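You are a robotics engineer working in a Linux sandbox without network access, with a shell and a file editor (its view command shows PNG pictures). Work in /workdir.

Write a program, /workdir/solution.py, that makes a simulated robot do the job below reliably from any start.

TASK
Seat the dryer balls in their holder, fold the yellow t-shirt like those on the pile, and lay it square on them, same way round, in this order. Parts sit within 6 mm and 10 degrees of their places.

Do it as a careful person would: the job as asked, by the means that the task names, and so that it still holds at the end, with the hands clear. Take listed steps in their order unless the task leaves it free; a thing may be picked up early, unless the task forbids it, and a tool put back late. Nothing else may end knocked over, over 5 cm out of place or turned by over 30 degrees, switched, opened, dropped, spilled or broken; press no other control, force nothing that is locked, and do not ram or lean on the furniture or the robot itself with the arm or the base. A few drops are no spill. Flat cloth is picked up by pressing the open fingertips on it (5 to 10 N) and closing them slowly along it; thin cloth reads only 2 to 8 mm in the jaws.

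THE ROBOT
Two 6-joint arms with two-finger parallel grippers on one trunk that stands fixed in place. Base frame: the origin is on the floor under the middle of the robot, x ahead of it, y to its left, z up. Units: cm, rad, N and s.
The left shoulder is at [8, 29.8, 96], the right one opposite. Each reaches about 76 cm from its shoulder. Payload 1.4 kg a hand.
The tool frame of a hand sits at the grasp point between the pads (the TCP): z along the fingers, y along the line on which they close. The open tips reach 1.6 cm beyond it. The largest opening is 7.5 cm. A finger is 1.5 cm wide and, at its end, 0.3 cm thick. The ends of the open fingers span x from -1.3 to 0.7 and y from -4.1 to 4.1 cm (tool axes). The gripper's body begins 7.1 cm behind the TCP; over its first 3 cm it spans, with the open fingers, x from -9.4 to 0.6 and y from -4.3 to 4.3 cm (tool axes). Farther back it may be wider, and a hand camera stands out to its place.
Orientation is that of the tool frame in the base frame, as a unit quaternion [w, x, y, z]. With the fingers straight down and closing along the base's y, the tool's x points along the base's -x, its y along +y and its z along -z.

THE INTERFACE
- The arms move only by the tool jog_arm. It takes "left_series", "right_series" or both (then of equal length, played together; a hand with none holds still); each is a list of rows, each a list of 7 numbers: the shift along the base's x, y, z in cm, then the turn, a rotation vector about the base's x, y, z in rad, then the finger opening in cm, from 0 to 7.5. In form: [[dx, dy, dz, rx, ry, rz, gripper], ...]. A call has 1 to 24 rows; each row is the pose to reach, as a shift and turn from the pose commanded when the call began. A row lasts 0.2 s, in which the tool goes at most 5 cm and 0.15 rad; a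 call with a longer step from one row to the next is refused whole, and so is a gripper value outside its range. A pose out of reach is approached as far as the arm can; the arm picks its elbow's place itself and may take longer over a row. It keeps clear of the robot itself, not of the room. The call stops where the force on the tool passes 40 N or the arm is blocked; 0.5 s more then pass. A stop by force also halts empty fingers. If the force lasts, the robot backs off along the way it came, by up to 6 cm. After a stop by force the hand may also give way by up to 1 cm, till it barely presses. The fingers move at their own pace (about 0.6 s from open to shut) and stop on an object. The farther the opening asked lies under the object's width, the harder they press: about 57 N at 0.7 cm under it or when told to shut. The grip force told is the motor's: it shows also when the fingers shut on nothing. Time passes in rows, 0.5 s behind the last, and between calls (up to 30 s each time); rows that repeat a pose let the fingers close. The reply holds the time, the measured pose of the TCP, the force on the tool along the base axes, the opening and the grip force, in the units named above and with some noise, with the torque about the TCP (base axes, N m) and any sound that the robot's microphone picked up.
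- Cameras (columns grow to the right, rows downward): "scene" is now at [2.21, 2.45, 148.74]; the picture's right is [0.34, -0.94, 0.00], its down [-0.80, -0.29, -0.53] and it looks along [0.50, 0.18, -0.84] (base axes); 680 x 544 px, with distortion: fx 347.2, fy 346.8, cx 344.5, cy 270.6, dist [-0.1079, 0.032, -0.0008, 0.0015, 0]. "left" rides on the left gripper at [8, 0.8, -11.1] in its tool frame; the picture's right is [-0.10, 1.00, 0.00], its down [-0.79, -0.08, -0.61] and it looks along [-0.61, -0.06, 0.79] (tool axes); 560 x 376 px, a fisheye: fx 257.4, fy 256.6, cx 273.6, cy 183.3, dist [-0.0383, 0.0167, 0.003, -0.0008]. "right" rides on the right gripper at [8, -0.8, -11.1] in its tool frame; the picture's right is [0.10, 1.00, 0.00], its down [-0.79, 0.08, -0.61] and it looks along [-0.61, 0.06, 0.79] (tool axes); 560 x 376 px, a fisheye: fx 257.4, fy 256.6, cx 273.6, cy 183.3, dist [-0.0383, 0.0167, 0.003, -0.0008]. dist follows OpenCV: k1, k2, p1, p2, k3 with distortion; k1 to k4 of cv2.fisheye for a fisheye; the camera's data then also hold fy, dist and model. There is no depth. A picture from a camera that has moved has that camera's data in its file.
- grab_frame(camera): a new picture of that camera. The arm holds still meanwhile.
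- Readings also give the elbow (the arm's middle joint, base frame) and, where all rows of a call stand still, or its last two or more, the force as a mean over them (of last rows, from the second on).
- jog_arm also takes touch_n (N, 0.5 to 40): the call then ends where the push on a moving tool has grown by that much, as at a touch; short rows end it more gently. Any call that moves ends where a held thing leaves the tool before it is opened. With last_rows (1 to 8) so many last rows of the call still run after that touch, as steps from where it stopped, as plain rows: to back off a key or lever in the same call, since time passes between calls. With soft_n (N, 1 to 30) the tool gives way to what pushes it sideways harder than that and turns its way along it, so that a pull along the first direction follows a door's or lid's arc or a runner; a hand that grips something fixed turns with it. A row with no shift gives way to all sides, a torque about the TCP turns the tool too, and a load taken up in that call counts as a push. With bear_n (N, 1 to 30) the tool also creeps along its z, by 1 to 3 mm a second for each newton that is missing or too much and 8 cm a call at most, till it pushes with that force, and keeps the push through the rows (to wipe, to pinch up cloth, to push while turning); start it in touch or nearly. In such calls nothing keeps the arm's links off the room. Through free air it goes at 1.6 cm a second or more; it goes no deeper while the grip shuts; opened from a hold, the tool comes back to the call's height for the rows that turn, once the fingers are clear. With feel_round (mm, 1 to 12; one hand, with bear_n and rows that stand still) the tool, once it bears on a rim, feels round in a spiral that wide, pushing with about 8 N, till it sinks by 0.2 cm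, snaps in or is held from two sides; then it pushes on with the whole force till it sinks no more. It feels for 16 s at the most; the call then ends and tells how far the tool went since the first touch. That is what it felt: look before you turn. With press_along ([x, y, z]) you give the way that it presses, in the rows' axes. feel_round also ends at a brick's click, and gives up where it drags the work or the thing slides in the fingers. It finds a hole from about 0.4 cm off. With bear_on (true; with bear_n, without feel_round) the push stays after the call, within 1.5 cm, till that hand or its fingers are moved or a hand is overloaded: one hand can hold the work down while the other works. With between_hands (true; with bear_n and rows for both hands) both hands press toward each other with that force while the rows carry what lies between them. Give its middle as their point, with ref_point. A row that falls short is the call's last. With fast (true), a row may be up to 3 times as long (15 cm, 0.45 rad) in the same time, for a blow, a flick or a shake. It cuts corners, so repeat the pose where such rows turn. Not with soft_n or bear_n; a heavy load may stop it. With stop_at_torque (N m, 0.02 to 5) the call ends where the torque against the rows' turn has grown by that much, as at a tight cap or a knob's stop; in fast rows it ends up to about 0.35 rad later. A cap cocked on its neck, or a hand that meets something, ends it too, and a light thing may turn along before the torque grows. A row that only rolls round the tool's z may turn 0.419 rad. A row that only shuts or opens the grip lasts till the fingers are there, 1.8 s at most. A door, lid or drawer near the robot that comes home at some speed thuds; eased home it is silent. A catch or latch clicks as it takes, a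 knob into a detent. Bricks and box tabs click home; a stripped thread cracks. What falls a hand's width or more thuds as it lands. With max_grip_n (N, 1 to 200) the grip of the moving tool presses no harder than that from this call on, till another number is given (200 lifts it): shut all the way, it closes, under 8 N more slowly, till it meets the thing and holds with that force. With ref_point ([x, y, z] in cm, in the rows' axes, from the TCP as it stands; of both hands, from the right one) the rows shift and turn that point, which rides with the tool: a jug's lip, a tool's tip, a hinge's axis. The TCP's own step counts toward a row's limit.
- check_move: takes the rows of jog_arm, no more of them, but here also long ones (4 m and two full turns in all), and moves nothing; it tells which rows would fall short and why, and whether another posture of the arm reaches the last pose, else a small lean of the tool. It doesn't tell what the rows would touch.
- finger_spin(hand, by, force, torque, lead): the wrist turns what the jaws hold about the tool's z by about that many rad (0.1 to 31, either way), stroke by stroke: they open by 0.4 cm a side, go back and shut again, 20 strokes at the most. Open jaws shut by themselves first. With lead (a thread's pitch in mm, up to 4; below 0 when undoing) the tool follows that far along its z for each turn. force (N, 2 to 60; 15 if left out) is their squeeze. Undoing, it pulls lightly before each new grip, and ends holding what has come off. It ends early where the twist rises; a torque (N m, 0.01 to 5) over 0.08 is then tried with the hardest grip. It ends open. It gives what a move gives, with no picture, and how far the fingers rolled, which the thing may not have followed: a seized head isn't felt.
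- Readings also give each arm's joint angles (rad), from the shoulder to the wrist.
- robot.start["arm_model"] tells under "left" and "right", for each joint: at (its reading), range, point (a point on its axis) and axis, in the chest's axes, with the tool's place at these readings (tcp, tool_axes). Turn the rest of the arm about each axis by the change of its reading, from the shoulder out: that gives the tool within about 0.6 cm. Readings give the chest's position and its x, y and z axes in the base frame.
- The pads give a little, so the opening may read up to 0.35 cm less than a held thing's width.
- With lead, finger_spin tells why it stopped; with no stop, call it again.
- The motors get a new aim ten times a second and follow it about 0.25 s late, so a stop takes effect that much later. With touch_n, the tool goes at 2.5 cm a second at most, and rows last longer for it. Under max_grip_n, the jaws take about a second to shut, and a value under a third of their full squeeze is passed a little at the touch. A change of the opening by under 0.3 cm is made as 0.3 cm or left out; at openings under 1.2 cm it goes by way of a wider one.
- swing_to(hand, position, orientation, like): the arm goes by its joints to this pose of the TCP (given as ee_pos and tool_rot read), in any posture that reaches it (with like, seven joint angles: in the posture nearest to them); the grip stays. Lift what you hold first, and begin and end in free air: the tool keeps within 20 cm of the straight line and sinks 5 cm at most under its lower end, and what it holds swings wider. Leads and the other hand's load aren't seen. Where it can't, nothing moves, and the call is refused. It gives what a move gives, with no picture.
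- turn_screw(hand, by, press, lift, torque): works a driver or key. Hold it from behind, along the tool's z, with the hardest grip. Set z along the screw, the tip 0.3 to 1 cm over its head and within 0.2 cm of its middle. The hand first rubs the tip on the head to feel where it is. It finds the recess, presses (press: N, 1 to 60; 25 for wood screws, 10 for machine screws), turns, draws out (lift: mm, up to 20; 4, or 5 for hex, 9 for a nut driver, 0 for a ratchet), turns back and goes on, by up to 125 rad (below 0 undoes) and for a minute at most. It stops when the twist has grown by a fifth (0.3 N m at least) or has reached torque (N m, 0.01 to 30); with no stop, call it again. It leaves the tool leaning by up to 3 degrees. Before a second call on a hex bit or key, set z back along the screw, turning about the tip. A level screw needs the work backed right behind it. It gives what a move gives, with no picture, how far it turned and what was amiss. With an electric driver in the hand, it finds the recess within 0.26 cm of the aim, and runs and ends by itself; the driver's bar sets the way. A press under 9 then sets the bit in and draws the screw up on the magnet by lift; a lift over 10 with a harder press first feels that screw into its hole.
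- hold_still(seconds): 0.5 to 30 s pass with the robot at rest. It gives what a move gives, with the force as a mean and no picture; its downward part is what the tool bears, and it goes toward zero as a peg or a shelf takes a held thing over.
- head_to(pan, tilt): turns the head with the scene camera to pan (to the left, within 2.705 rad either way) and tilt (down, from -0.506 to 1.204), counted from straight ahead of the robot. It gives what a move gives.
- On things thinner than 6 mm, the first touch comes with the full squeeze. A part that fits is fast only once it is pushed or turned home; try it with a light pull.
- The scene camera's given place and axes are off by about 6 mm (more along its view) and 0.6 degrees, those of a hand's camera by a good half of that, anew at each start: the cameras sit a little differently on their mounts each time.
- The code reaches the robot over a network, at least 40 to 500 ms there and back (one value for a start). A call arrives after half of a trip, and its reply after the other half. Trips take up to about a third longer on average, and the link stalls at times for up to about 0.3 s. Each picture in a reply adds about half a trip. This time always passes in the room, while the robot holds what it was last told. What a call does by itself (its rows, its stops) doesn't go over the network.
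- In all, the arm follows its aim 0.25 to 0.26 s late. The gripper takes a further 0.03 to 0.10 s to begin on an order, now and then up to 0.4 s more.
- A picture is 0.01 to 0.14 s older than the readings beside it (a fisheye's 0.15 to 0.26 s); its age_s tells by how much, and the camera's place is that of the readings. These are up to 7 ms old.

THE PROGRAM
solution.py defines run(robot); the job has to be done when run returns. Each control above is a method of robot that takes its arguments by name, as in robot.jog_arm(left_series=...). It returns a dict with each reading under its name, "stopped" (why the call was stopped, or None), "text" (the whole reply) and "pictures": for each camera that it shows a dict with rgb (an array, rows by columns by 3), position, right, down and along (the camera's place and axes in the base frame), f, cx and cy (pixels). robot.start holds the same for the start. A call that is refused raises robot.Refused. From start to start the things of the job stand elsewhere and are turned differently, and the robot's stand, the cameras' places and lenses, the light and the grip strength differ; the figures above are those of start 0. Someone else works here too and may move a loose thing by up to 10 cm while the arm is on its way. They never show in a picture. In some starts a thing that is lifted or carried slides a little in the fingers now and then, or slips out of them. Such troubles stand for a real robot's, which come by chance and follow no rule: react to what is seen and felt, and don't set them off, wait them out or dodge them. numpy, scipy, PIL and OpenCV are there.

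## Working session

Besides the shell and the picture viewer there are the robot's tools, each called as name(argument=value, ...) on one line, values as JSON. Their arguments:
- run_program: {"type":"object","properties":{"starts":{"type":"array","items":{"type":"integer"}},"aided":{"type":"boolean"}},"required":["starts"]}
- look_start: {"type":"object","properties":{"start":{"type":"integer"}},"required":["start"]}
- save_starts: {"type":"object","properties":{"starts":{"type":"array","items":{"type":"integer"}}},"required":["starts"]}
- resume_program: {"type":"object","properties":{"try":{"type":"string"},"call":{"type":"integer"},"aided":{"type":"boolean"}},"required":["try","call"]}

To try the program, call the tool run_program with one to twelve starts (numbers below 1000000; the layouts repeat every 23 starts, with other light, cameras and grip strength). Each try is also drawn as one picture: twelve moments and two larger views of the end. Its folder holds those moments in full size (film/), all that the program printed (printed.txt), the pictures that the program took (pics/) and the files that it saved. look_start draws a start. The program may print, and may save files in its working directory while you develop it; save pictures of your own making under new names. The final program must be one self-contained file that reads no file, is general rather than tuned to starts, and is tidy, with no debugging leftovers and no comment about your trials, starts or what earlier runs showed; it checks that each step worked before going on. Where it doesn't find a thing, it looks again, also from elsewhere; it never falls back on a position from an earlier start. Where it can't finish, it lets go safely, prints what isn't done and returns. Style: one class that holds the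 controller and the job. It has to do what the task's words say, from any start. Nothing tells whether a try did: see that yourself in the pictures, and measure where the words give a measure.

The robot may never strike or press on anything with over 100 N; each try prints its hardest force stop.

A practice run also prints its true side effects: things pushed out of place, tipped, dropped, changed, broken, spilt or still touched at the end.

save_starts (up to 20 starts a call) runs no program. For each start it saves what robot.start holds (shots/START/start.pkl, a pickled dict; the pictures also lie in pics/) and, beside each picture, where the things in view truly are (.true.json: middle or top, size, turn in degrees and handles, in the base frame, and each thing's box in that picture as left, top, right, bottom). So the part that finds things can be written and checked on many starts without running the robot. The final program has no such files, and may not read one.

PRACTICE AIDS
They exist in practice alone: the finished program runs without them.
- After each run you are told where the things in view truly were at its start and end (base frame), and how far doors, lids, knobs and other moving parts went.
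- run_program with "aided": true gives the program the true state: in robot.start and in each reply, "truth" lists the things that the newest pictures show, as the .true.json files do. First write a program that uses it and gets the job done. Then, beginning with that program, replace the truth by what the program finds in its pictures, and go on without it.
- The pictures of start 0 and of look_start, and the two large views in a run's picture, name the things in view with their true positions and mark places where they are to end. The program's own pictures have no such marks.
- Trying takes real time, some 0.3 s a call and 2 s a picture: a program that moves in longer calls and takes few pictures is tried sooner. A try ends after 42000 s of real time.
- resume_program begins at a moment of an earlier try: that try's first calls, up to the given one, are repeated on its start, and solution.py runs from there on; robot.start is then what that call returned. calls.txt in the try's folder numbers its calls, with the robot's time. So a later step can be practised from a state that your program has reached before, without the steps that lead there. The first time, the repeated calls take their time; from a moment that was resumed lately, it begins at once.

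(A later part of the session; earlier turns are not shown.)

```bash
cd /workdir && wc -l src/*.py && cat src/d_job.py
```

```text
  276 src/a_head.py
  332 src/b_move.py
  337 src/c_see.py
  552 src/d_job.py
 1497 total

    # ------------------------------------------------------------------ the dryer balls

    def survey(self):
        """Finds the table, the holder and the pile."""
        self.park(*HANDS)
        self.look()
        self.edge = self.edge or self.search(self.find_table, 'the table')
        self.holder = self.search_beside('left', self.find_holder, 'the ball holder')
        self.pile = self.search_beside('right', self.find_pile, 'the pile')
        block = placed(grid(1, 0.125) * HOLDER_HALF, self.holder.centre, self.holder.yaw)
        stack = placed(grid(1, 0.25) * (9.5, 8.8), self.pile.centre, self.pile.yaw)
        self.obstacles = np.r_[level(block, SEATED_Z + BALL_RADIUS), level(stack, PILE_TOP)]
        note('SURVEY', self.now['t'], round(time.time() - self.t0), 'edge', self.edge, 'holder', self.holder.centre, self.holder.yaw, self.holder.score, 'pile', self.pile.centre, self.pile.yaw, self.pile.score)  #DBG

    def seat_balls(self):
        """Fills the holder's cups, looking at the table anew before each ball."""
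        for _ in range(14):
            self.survey()
            if not self.holder.empty:
                return
            if self.holds_ball('left') or self.fetch_ball():
                self.seat_ball(max(self.holder.empty, key=lambda k: distance('left', self.holder.cups[k])))
        raise RuntimeError('the balls do not stay in their holder')

    def fetch_ball(self):
        """Takes a loose ball in the left hand, or brings it nearer with the right one."""
        balls = self.search(self.find_loose_balls, 'a loose dryer ball')
        ball = min(balls, key=lambda b: distance('left', b))
        shirt = self.find_shirt(TABLE + 1)
        clutter = np.concatenate([self.obstacles[:, :2], *([] if shirt is None else [shirt.points[::20]]),
                                  *(b[:2] + grid(2, 2) for b in balls if b is not ball)])
        note('BALL', ball, 'of', len(balls), 'cups', self.holder.empty, self.ball_scores, self.ball_rest)  #DBG
        if distance('left', ball) < 56:
            return self.take_ball('left', ball, clutter)
        if self.take_ball('right', ball, clutter):
            spots = vec(self.edge + 22, 0) + grid(14, 2)
            room = norm(spots[:, None] - clutter).min(1)
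            cost = np.maximum(distance('left', spots), distance('right', spots)) + 5 * np.maximum(0, 8 - room)
            place = at(spots[cost.argmin()] + self.shift_of('right'), BALL_Z + 0.1)
            rot = self.grip_rot('right', place, azimuth('right', place))
            self.move({'right': self.travel('right', at(place, 86), rot)})
            self.set_ball_down('right', place, rot)
        return False

    @staticmethod
    def grip_rot(hand, place, yaw):
        rot = within_reach(hand, place - UP, orient(yaw))
        if rot is None:
            raise RuntimeError('a ball or its place is out of reach')
        return rot

    def holds_ball(self, hand):
        return self.aim[hand][2] == BALL_GRIP and self.opening(hand) > BALL_GRIP + 0.2

    def take_ball(self, hand, ball, clutter):
        """Grips the ball, with the fingers clear of the clutter round it, and lifts it."""
        def crowding(yaw):
            fingers = ball[:2] + np.outer([4.1, -4.1], perp(toward(yaw)))
            return 30 * max(0, 2.5 - norm(fingers[:, None] - clutter).min())

        facing = azimuth(hand, ball)
        yaw = min(facing + np.arange(-90, 91, 15), key=lambda y: crowding(y) + 0.2 * abs(y - facing))
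        place = ball + at(self.shift_of(hand), 0)
        rot = self.grip_rot(hand, place, yaw)
        self.move({hand: self.travel(hand, place + 11 * UP, rot, 7.5) + [self.pose(hand, place + 5 * UP, rot)]})
        seen = self.ball_in_view(self.look_from(hand), place)
        if seen is None:
            return False
        if norm(seen - place) < 3:
            self.learn_shift(hand, (seen - ball)[:2])
        tip = seen + rot.apply(BALL_TO_TIP)
        if not self.move({hand: [self.pose(hand, tip + 4 * UP, rot), self.pose(hand, tip, rot, None, 1.5)]}):
            return False
        note('  at ball', hand, self.tip(hand), 'want', tip, 'yaw', yaw - facing, 'tilt', tilt_of(rot), self.now[hand + '_contact_force'])  #DBG
        self.move({hand: [(tip, None, None)] + [(tip + 0.1 * k * UP, None, BALL_GRIP) for k in (1, 0, 1, 0)]
                   + [self.pose(hand, at(tip, 86), rot)]})
        note('  holding', self.opening(hand), self.now[hand + '_grip_force'])  #DBG
        return self.holds_ball(hand)

    def seat_ball(self, index):
        """Takes the ball over a cup, looks from the hand where the holder is, and sets the ball in."""
        cup = self.holder.cups[index] + self.shift_of('left')
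        facing = azimuth('left', cup)
        askew = (self.holder.yaw - facing + 90) % 180 - 90
        rot = self.grip_rot('left', at(cup, BALL_Z), facing + askew - np.clip(askew, -35, 35))
        self.move({'left': self.travel('left', at(cup, 86), rot) + [self.pose('left', at(cup, 81), rot)]})
        seen = self.holder_in_view(self.look_from('left')) if self.holds_ball('left') else None
        if seen is not None:
            self.set_ball_down('left', at(placed(CUPS[index], seen.centre, seen.yaw), SEATED_Z + 0.4), rot)

    def set_ball_down(self, hand, centre, rot):
        tip = centre + rot.apply(BALL_TO_TIP)
        self.move({hand: [self.pose(hand, tip + 3.5 * UP, rot), self.pose(hand, tip, rot, None, 1.2)]}, free=False)
        note('  down', self.tip(hand), 'want', tip, 'tilt', tilt_of(rot), self.now[hand + '_contact_force'], self.opening(hand))  #DBG
        self.move({hand: [(tip + 0.1 * k * UP, None, 6.5) for k in (1, 0, 1)]
                   + [self.pose(hand, at(tip, 86), rot, None, 3)]})

    # ------------------------------------------------------------------ spreading the shirt

    def choose_lane(self):
        """Where the shirt is to lie, collar toward the robot: the y of its middle, the x of its hem."""
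        x, y = self.obstacles[:, :2].T

        def cost(place):
            lane, hem = place
            gap = (abs(y - lane) - np.interp(hem - x, [-8, -2, 16.5, 20], [0, 17, 17, 23])).min()
            reach, overhang = np.hypot(hem - 7.5, 18 + abs(lane)), self.edge + SHIRT_LENGTH - hem
            return (4 * max(0, 1.0 - gap) + 0.3 * max(0, 5 - gap) + 0.04 * lane ** 2 + 0.6 * max(0, 63 - hem)
                    + np.interp(reach, (56, 63, 73), (0, 3, 45)) + np.interp(overhang, (0, 4, 14), (0, 1.5, 30)))

        self.lane, self.hem = min(itertools.product(np.arange(-20, 16.0), np.arange(58, 72.0)), key=cost)
        self.front = max(self.edge + 3.5, 28)
        note('LANE', self.lane, 'gap', (abs(y - self.lane) - np.interp(self.hem - x, [-8, -2, 16.5, 20], [0, 17, 17, 23])).min(), 'hem', self.hem, 'edge', self.edge, 'reach', np.hypot(self.hem - 7.5, 18 + abs(self.lane)))  #DBG

    def turn_heap(self):
        """Slides the heap into the lane, its sleeve to the left and its collar to the right."""
        goal = vec(self.front + 12, self.lane)
        for height in (2.1, 1.8, 1.6):
            centre = self.shirt.points.mean(0)
            turn = (235 - heading(self.heap_ends()[1] - centre) + 90) % 360 - 90
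            note('HEAP', centre, 'turn', turn, 'goal', goal)  #DBG
            if abs(turn) < 25 and norm(centre - goal) < 7:
                return
            hand = min(HANDS, key=lambda h: max(distance(h, centre), distance(h, goal)))
            ends = [at(point + self.shift_of(hand), TABLE + height) for point in (centre, goal)]
            turn = np.clip(1.15 * turn, -190, 190)
            yaw = (azimuth(hand, ends[0]) + azimuth(hand, ends[1]) - turn) / 2
            tilt = max(tilt_of(self.grip_rot(hand, end, y)) for end, y in zip(ends, (yaw, yaw + turn)))
            path = []
            for slid, turned in ((0, 0), (0.3, 0.1), (0.55, 0.35), (0.8, 0.65), (1, 1)):
                tip = ends[0] + slid * (ends[1] - ends[0])
                path.append(self.pose(hand, tip, leaning(tilt, azimuth(hand, tip)) * orient(yaw + turned * turn)))
            self.move({hand: self.travel(hand, ends[0] + 9 * UP, path[0][1], 7.5) + [(*path[0], 2.5)]})
            self.move({hand: path[1:] + [self.pose(hand, ends[1] + 9 * UP, path[-1][1])]})
            self.park(hand)
            self.look_at_shirt(TABLE + 1)

    def lay_out(self, spots, across, profile, yaws, away, width=3.5):
        """Lifts the shirt by two spots and lays it down along a profile of (x, z); tells if it held.

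        across gives each hand's distance to the left of the lane, away its move ahead and apart at the end.
        """
        routes = {hand: [at(spot, TABLE), at(spot, TABLE + 10)] + [vec(x, self.lane + y, z) for x, z in profile]
                  for hand, spot, y in zip(HANDS, spots, across)}
        note('LAY', spots, across)  #DBG
        poses = self.grasp(routes, dict(zip(HANDS, yaws)), width=width, span=60)
        if poses is None:
            return False
        if self.draw(poses, 0, None, 4.6):
            self.release(HANDS, (away[0], 0), away[1])
            return True
        self.draw({hand: [path[0], (path[0][0] - 8.5 * UP, path[0][1])] for hand, path in poses.items()}, 0, None, 3)
        self.release(HANDS)
        return False

    def shake_out_heap(self):
        """Lifts the heap by its sleeve and collar, so that it falls open."""
        self.look_at_shirt(TABLE + 1)
        self.turn_heap()
        sleeve, collar = self.heap_ends()
        spots = [self.inside(sleeve, 1.2), collar + 2 * unit(self.shirt.points.mean(0) - collar)]
        near = self.front
        far = min(near + 34, 67)
        profile = [(far - 7, 112), (far, 106), (0.44 * near + 0.56 * far, 86), (near, TABLE + 1.2)]
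        aside = np.clip(5 - self.room([(near + x, self.lane - 21) for x in (8, 16, 24)]).min(), 0, 4)
        return self.lay_out(spots, (aside + 9.5, aside - 9.5), profile, (30, 120), (-2, 2), width=4)

    def hang_by_sleeves(self, first):
        """Lifts the shirt by both sleeves and lays it down with the hem away from the robot."""
        outline = self.shirt.outline
        if first:
            beside = outline[norm(outline - self.outermost(outline, vec(-1.2, -1))) < 24]
            ends = [self.outermost(outline, vec(-1.2, 1)), self.outermost(beside, vec(0.3, -1))]
        else:
            ends = [self.outermost(outline, vec(-0.3, side)) for side in (1, -1)]
        spots = [self.inside(end, 1.0) for end in ends]
        across = (19.5 - np.maximum(0, norm(np.subtract(spots, ends)) - 2)) * (1, -1)
        near = self.front
        far = min(near + 29, 67)
        profile = [(far - 7, 107), (far, 102), (near + 16, 85), (near, TABLE + 1.0)]
        return self.lay_out(spots, across, profile, (-45, 45), (0, 2.5))

    def hang_by_hem(self):
        """Lifts the shirt by the corners of its hem and draws it out flat, away from the robot."""
        frame = self.shirt_frame()
        outline = self.shirt.outline[self.in_frame(frame, self.shirt.outline)[:, 0] < 9]
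        spots = [self.inside(self.outermost(outline, toward(frame.yaw + 180 + 45 * side), 0.2), 1.3)
                 for side in (1, -1)]
        near = max(self.hem - 44, 20)
        profile = [(near + 2, 114), (near, 104 if near < self.edge - 2 else 110),
                   (self.hem - 30, 96), (self.hem - 14, 83.5), (self.hem - 1, TABLE + 0.6)]
        half = min(norm(spots[0] - spots[1]) / 2 + 0.2, SHIRT_WIDTH / 2 - 0.8)
        return self.lay_out(spots, (half, -half), profile, (-75, 75), (1, 1), width=3.3)

    def side_edge(self, frame, hand, low, high):
        """How far the shirt reaches toward the hand's side between two distances from the hem."""
        a, b = self.in_frame(frame, self.shirt.points).T
        return (-SIDE[hand] * b[(a > low) & (a < high)]).max(initial=0)

    def stroke_sleeve(self, frame, side, extent):
        """Holds the shirt down with one hand while the other skims a curled sleeve outward."""
        mirror, across = vec(1, -SIDE[side]), OTHER[side]
        stroke = placed([(26.5, b) for b in np.arange(np.clip(2 * extent - 27, 6, 9), 22.5)] * mirror,
                        frame.origin, frame.yaw)
        stroke = stroke[np.cumsum(self.room(stroke) < 3.5) == 0]
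        note('STROKE', side, 'extent', extent, 'len', len(stroke))  #DBG
        if len(stroke) < 10:
            return
        anchor = at(placed((26.5, -6) * mirror, frame.origin, frame.yaw), TABLE)
        tips, rots = self.plan({side: level(stroke[[0, -1]], TABLE), across: [anchor] * 2},
                               {hand: frame.yaw - 180 - 75 * SIDE[hand] for hand in HANDS}, None, 30)
        targets = rots and self.touch_down(HANDS, tips, rots, 4.5)
        if targets:
            note('  touched', [(self.tip(h), self.now[h + '_contact_force']) for h in tips])  #DBG
            start, held = self.tip(side), self.tip(across)
            start[2] += np.interp(distance(side, start), (28, 40), (0.3, 0.1))  # a bent arm is stiffer
            end = start + at(stroke[-1] - stroke[0], 0)
            pressed = at(targets[across], held[2] - 1.6 * np.interp(distance(across, held), *PRESS_DEPTH))
            self.move({side: [(start + UP, None, None, 0.7), (start, None, None, 0.5),
                              self.clear_pose(side, end, rots[side][2], 2)],
                       across: [(pressed, None, None)] * 3}, free=False)
            note('  stroked', [(self.tip(h), self.now[h + '_contact_force']) for h in tips])  #DBG
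            self.move({side: [self.clear_pose(side, end + rise * UP, rots[side][2], 2.5) for rise in (3, 5, 7)],
                       across: [(pressed, None, None), (held + 1.5 * UP, None, None, 1.5), (held + 7 * UP, None, None)]})
        self.park(*HANDS)
        self.look_at_shirt()

    def lies_flat(self, tolerance=0.42):
        """The shirt's axes if it lies spread and straight, else None."""
        frame = self.body_frame(HANDS) if self.shirt.area > 0.85 * SHIRT_AREA else None
        return frame if frame and frame.misfit < tolerance and abs(frame.yaw - 180) < 15 else None

    def open_sleeves(self, frame):
        """Strokes out the sleeves that lie curled; tells if the shirt still lies flat."""
        for side in HANDS:
            extent = self.side_edge(frame, side, 24, 30)
            if extent < 18.9:
                self.stroke_sleeve(frame, side, extent)
                frame = self.lies_flat(0.45)
                if frame is None:
                    return False
        return True

    def spread_shirt(self):
        """Brings the shirt from its heap to lying flat in the lane."""
        last = None
        for _ in range(12):
            self.look_at_shirt()
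            frame = self.lies_flat()
            if frame and self.open_sleeves(frame):
                return
            if self.shirt.area < 0.4 * SHIRT_AREA:
                last = 'heap' if self.shake_out_heap() else None
< truncated lines 261-290 >
...= [at(placed((a, y) * mirror, frame.origin, frame.yaw), TABLE + z) for y, z in [(b, 0)] + route]
            note('SIDE', side, hand, a, b, end, 'r', distance(hand, spot))  #DBG
        return routes

    def draw_fold_in(self, frame, side, poses, lines):
        """Watches a side's fold, and draws each hand on until the fold lies on that hand's line.

        A pinch drags the whole shirt a little; its other edge shows by how much.
        """
        inward, stations = at(placed((0, SIDE[side]), 0, frame.yaw), 0), np.arange(6, 33, 2)
        for limit in (4, 2.5):
            a, b = self.yellow_in(frame)
            dragged = frame.other_edge - (SIDE[side] * b[abs(a - 4) < 3]).max(initial=0)
            edges = vec(*((-SIDE[side] * b[abs(a - station) < 1]).max(initial=0) for station in stations))
            edges -= dragged if abs(dragged) < 3.5 else 1
            seen = edges > max(np.percentile(edges, 75) - 2.5, 4)
            note('  fold edge', edges, 'dragged', dragged, [self.tip(h) for h in poses])  #DBG
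            if seen.sum() < 6:
                return
            fold = np.polyfit(stations[seen], edges[seen], 1)
            more = {hand: np.clip(2 * (np.polyval(fold, 4 if hand == side else 28) - line), 0, limit)
                    for hand, line in lines.items() if hand in poses}
            note('  more', more, lines)  #DBG
            if max(more.values()) < 0.8:
                return
            poses = {hand: [(path[-1][0] + more[hand] * inward, path[-1][1])] for hand, path in poses.items()}
            if not self.draw(poses, 0, None, 1.5):
                return

    def fold_side(self, frame, side, lines):
        """Folds one side in to the hands' lines. The sleeve is first turned out of the other arm's way."""
        across, inward = OTHER[side], placed((0, SIDE[side]), 0, frame.yaw)
        spots = {hand: spot for hand, spot in self.fold_spots(frame, side).items() if hand in lines}
        routes = self.fold_routes(frame, side, spots, lines)
        together = {hand: route[-5:] for hand, route in routes.items()}
        tips, rots = self.plan(together, {hand: azimuth(hand, route[0]) for hand, route in together.items()}, None, 30)
        if rots is None:
            return
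        poses = {}
        if across in lines:
            lifted = self.grasp({across: routes[across][:4]}, {across: azimuth(across, spots[across])}, width=3.2)
            if lifted is None:
                return
            sleeve = list(zip(tips[across][1:-1] - tips[across][1] + lifted[across][-1][0], rots[across][1:-1]))
            self.draw({across: lifted[across][:-1] + sleeve[:1]}, 0, None, 3)
            poses[across] = sleeve[1:]
        if side in lines and self.holds_cloth(poses):
            poses.update(self.take_hold({side: spots[side]}, tips, rots, 3.2) or {})
        if self.holds_cloth(lines) and self.draw(poses, 0, None, 2.5):
            self.draw_fold_in(frame, side, poses, lines)
        if poses:
            self.release(poses, 2.5 * inward, brush=True)

    def bring_near(self, frame, hand, spot, gap):
        """Slides the shirt toward a hand that cannot reach a spot on it, up to that gap from other things."""
        way = vec(0, SIDE[hand])
        far, *holds = placed([spot, (28, 4), (5, -1)] * vec(1, -SIDE[hand]), frame.origin, frame.yaw)
        leading, gone = self.shirt.outline[(self.shirt.outline - frame.origin) @ way > 0], 0
        while distance(hand, far + gone * way) > 61 and self.room(leading + gone * way).min() > gap:
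            gone += 0.5
        if gone > 1 and distance(hand, far) > 63.5:
            spots = dict(zip((hand, OTHER[hand]), holds))
            self.slide(spots, {h: azimuth(h, hold) for h, hold in spots.items()}, gone * way)
            self.look_at_shirt()

    def fold_sides(self):
        """Folds both sides in, so that a straight strip is left. The second makes up for the first's error."""
        order = HANDS if self.lane < 0 else HANDS[::-1]
        for k, (side, farthest, gap) in enumerate(zip(order, ((3.5, 12.3), (28.5, -20.5)), (1, 2.5))):
            self.bring_near(self.body_frame(order[k:]), order[0], farthest, gap)
            frame = self.body_frame(order[k:])
            parts, lines = {side: (1, 7), OTHER[side]: (24, 32)}, {side: HEM_LINE, OTHER[side]: SLEEVE_LINE}
            frame.other_edge = self.side_edge(frame, OTHER[side], *parts[side])
            for hand in HANDS if k else ():
                lines[hand] += np.clip(0.7 * (lines[hand] - self.side_edge(frame, OTHER[side], *parts[hand])), -1.2, 1.2)
            for _ in range(3):
                self.fold_side(frame, side, lines)
                self.look_at_shirt()
                note('  edges', vec(*(self.side_edge(frame, side, k - 1, k + 1) for k in range(2, 33, 2))), vec(*(self.side_edge(frame, OTHER[side], k - 1, k + 1) for k in (2, 9, 18, 28))))  #DBG
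                dragged = frame.other_edge - self.side_edge(frame, OTHER[side], *parts[side])
                excess = {hand: self.side_edge(frame, side, *parts[hand]) - dragged - line for hand, line in lines.items()}
                note('  excess', excess)  #DBG
                lines = {hand: line for hand, line in lines.items() if excess[hand] > 2}
                if not lines:
                    break
            if max(excess.values()) > 4:
                raise RuntimeError('a side of the t-shirt does not fold in')

    def shoulder_spots(self, frame):
        """Where to pinch the strip on either side of its collar: far enough apart for both hands."""
        left, right = (self.side_edge(frame, hand, frame.length - 7, frame.length - 4) for hand in HANDS)
        half, spots = np.clip((left + right) / 2 - 1.7, 5.0, 7.0), {}
        for hand in HANDS:
            line = placed([(a, (right - left) / 2 - SIDE[hand] * half) for a in frame.length - np.arange(0, 4, 0.1)],
                          frame.origin, frame.yaw)
            depths = self.depth_in_shirt(line)
            spots[hand] = line[np.argmax(depths >= min(0.1, depths.max()))] - 2.4 * toward(frame.yaw)
        return spots

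    def fold_in_half(self, frame):
        """Lifts the strip by its shoulders, draws it nearer, and lays them over on the hem."""
        nearest = frame.origin[0] - max(frame.length, SHIRT_LENGTH) + 2.8
        short = max(self.edge + 3.6, 26.5) - nearest
        if short > 0:
            spots = {hand: placed((14, -5.8 * SIDE[hand]), frame.origin, frame.yaw) for hand in HANDS}
            yaws = {hand: frame.yaw - 180 - 55 * SIDE[hand] for hand in HANDS}
            return self.slide(spots, yaws, -min(short + 1.5, 12) * toward(frame.yaw))
        pull = max(0, min(frame.origin[0] - 57, nearest - 24, frame.origin[0] - self.edge - 23))
        routes, spots = {}, self.shoulder_spots(frame)
        for hand, spot in spots.items():
            start, b = self.in_frame(frame, spot)
            end = pull + frame.length - start
            route = [(start + min(pull, 1.5) - 0.5, 4), (start + pull - 2.2, 7)]
            route += arc(start + pull, end, 0.6, (60, 90, 120, 150)) + [(end, 2.6)]
            taut = b - SIDE[hand] * np.linspace(0.6, 1.3, len(route))
            routes[hand] = [at(spot, TABLE)] + [at(placed((a, y), frame.origin, frame.yaw), TABLE + z)
                                                for (a, z), y in zip(route, taut)]
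            note('HALF', hand, frame.length, 'pull', pull, start, b)  #DBG
        poses = self.grasp(routes, {hand: frame.yaw - 180 - 75 * SIDE[hand] for hand in HANDS}, None, 4.2, 15)
        for hand in HANDS: self.look_from(hand)  #DBG
        if poses is None:
            return None
        if self.draw(poses, 0, 2, 3.5):
            a, b = self.yellow_in(frame)
            hem = self.hem_line(a, b)
            corners = np.percentile(b[a < hem + 4], (1, 99))
            note('  hem', hem - pull, corners)  #DBG
            middle = self.in_frame(frame, (spots['left'] + spots['right']) / 2)[1]
            offset = np.clip((hem - pull, corners.mean() - middle - 0.2), -3, 3)
            self.draw(poses, 2, None, 3.5, placed(offset, 0, frame.yaw))
            self.look()  #DBG
        return self.release(HANDS, (4, 0), 1, brush=True)

    def fold_shirt(self):
        self.choose_lane()
        self.spread_shirt()
        self.fold_sides()
        for _ in range(4):
            self.fold_in_half(self.axis_frame())
            self.look_at_shirt(TABLE + 0.8)
            self.packet_frame(0)  #DBG
            if np.ptp(self.shirt.points[:, 0]) < 28:
                return
        raise RuntimeError('the t-shirt does not fold in half')

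    # ------------------------------------------------------------------ the pile

    def corner_of_fold(self, packet, side, centre):
        """A spot in a corner of the fold, its place with the shirt's middle at centre, and the way to that."""
        spot = self.inside(placed(vec(-packet.length, SIDE[side] * packet.width) / 2, packet.origin, packet.yaw), 1.1)
        goal = placed(self.in_frame(packet, spot), centre, self.pile.yaw)
        return spot, goal, unit(centre - goal)

    @staticmethod
    def landing(goal, back):
        """The last points of a corner's way down onto the pile."""
        return [at(goal + k * back, PILE_TOP + z) for k, z in ((4.5, 7.5), (1.5, 3), (0, 1.5))]

    def look_at_stack(self):
        """The folded shirt on the pile, with how far it lies off and askew."""
        self.look_at_shirt(PILE_TOP + 1.2)
        packet = self.packet_frame(self.pile.yaw)
        packet.off, packet.askew = packet.origin - self.pile.centre, packet.yaw - self.pile.yaw
        note('WATCH', placed(packet.off, 0, -self.pile.yaw), packet.askew, packet.length, packet.width)  #DBG
        return packet

    def drag_onto_pile(self, packet):
        """Lifts the folded shirt by the right corner of its fold and draws it onto the pile.

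        It aims a little short of the place, since pulling can only bring the shirt nearer to a corner.
        """
        pile = self.pile
        spot, goal, back = self.corner_of_fold(packet, 'right', placed((1.2, 0.75), pile.centre, pile.yaw))
        first, turn = heading(spot - packet.origin), wrap(pile.yaw - packet.yaw)
        points, headings, gone = towing_path(
            spot, first, goal + 6.3 * back, first + turn,
            lambda p: (distance('right', p) < 68.5) & (p[:, 0] < self.edge + TABLE_DEPTH - 7))
        points[:, 0] = np.minimum(points[:, 0], self.edge + TABLE_DEPTH - 5)
        heights = np.minimum(np.interp(gone, (0, 6, 14), (4.5, 9, 15)), np.interp(gone[-1] - gone, (22, 32), (14.5, 13)))
        route = [at(spot, TABLE), *level(points, TABLE + heights), *self.landing(goal, back)]
        turns = [about_z(angle - first) for angle in (first, *headings)] + [about_z(turn)] * 3
        note('DRAG', spot, goal, 'turn', turn, 'lift', 14.5)  #DBG
        poses = self.grasp({'right': route}, {'right': wrap(first + 90)}, turns, width=4, roll=6)
        if poses is None:
            return False
        held = self.draw(poses, 0, None, 2.5) and self.square_on_pile(poses, back)
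        self.release(['right'], -1.5 * back, brush=True)
        return held

    @staticmethod
    def correction(packet, back):
        """The move of a corner that draws the shirt on along its diagonal and turns it square."""
        return np.clip(15 * np.radians(packet.askew), -3, 3) * perp(back) - np.clip(packet.off @ back, -1, 4.5) * back

    def square_on_pile(self, poses, back):
        """Looks how the held shirt lies on the pile, and lifts, draws and lays its corner till it is square."""
        moved = np.zeros(2)
        for _ in range(3):
            packet = self.look_at_stack()
            if packet.off @ back < 0.7 and abs(packet.askew) < 3.5:
                break
            moved += self.correction(packet, back)
            if not self.draw(poses, -3, None, 2, moved):
                return False
        return True

    def pull_into_place(self, packet, side):
        """Pulls the shirt on the pile by one corner of its fold."""
        spot, _, back = self.corner_of_fold(packet, side, self.pile.centre)
        goal, facing = spot + self.correction(packet, back), azimuth('right', spot)
        note('PULL', side, spot, goal)  #DBG
        poses = self.grasp({'right': [at(spot, PILE_TOP), *self.landing(goal, back)]},
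                           {'right': facing + (heading(back) - facing) % 180 - 90}, None, 3.3, 45)
        if poses is not None:
            self.draw(poses, 0, None, 2)
            self.release(['right'], -1.5 * back, brush=True)

    def stack_shirt(self):
        """Draws the folded shirt onto the pile, and pulls at its corners till it lies square."""
        self.survey()
        for yaw in (0, self.pile.yaw / 2, self.pile.yaw / 2):
            self.look_at_shirt(TABLE + 1.2)
            packet = self.packet_frame(yaw)
            if norm(packet.origin - self.pile.centre) < 15 or self.drag_onto_pile(packet):
                break
        packet = self.look_at_stack()
        for _ in range(3):
            short = {side: packet.off @ toward(self.pile.yaw - 45 * SIDE[side]) for side in HANDS}
            side = max(short, key=short.get)
            if short[side] < 1.3 or norm(packet.off) > 18:
                break
            self.pull_into_place(packet, side)
            packet = self.look_at_stack()
        note('RESULT', placed(packet.off, 0, -self.pile.yaw), packet.askew, packet.length, packet.width)  #DBG
        if norm(packet.off) > 2.5 or abs(packet.askew) > 10 or max(packet.length, packet.width) > 23:
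            raise RuntimeError('the t-shirt does not lie square on the pile')

    # ------------------------------------------------------------------ the whole job

    def let_go(self):
        """Sets down what the hands still hold and takes them away."""
        for hand in HANDS:
            if self.holds_ball(hand):
                place = vec(self.edge + 8, 15 * SIDE[hand], BALL_Z + 0.1)
                rot = orient(azimuth(hand, place))
                self.move({hand: self.travel(hand, at(place, 86), rot)})
                self.set_ball_down(hand, place, rot)
        self.move({hand: [(None, None, 6.5)] * 3 for hand in HANDS})
        self.park(*HANDS)

    def run(self):
        steps = [('seat the dryer balls', self.seat_balls), ('fold the t-shirt', self.fold_shirt),
                 ('lay it on the pile', self.stack_shirt)]
        self.now = self.robot.head_to(pan=0.0, tilt=HEAD_TILT)
        steps = trial(self, steps)  #DBG
        for done, (_, step) in enumerate(steps):
            try:
                step()
            except (RuntimeError, self.robot.Refused) as trouble:
                self.let_go()
                print(f'Not done: {", ".join(name for name, _ in steps[done:])}; {trouble}.')
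                note('FAILED', trouble)  #DBG
                return
        print('Done.')


def trial(job, steps): return steps  #DBG
def run(robot):
    LaundryJob(robot).run()
```

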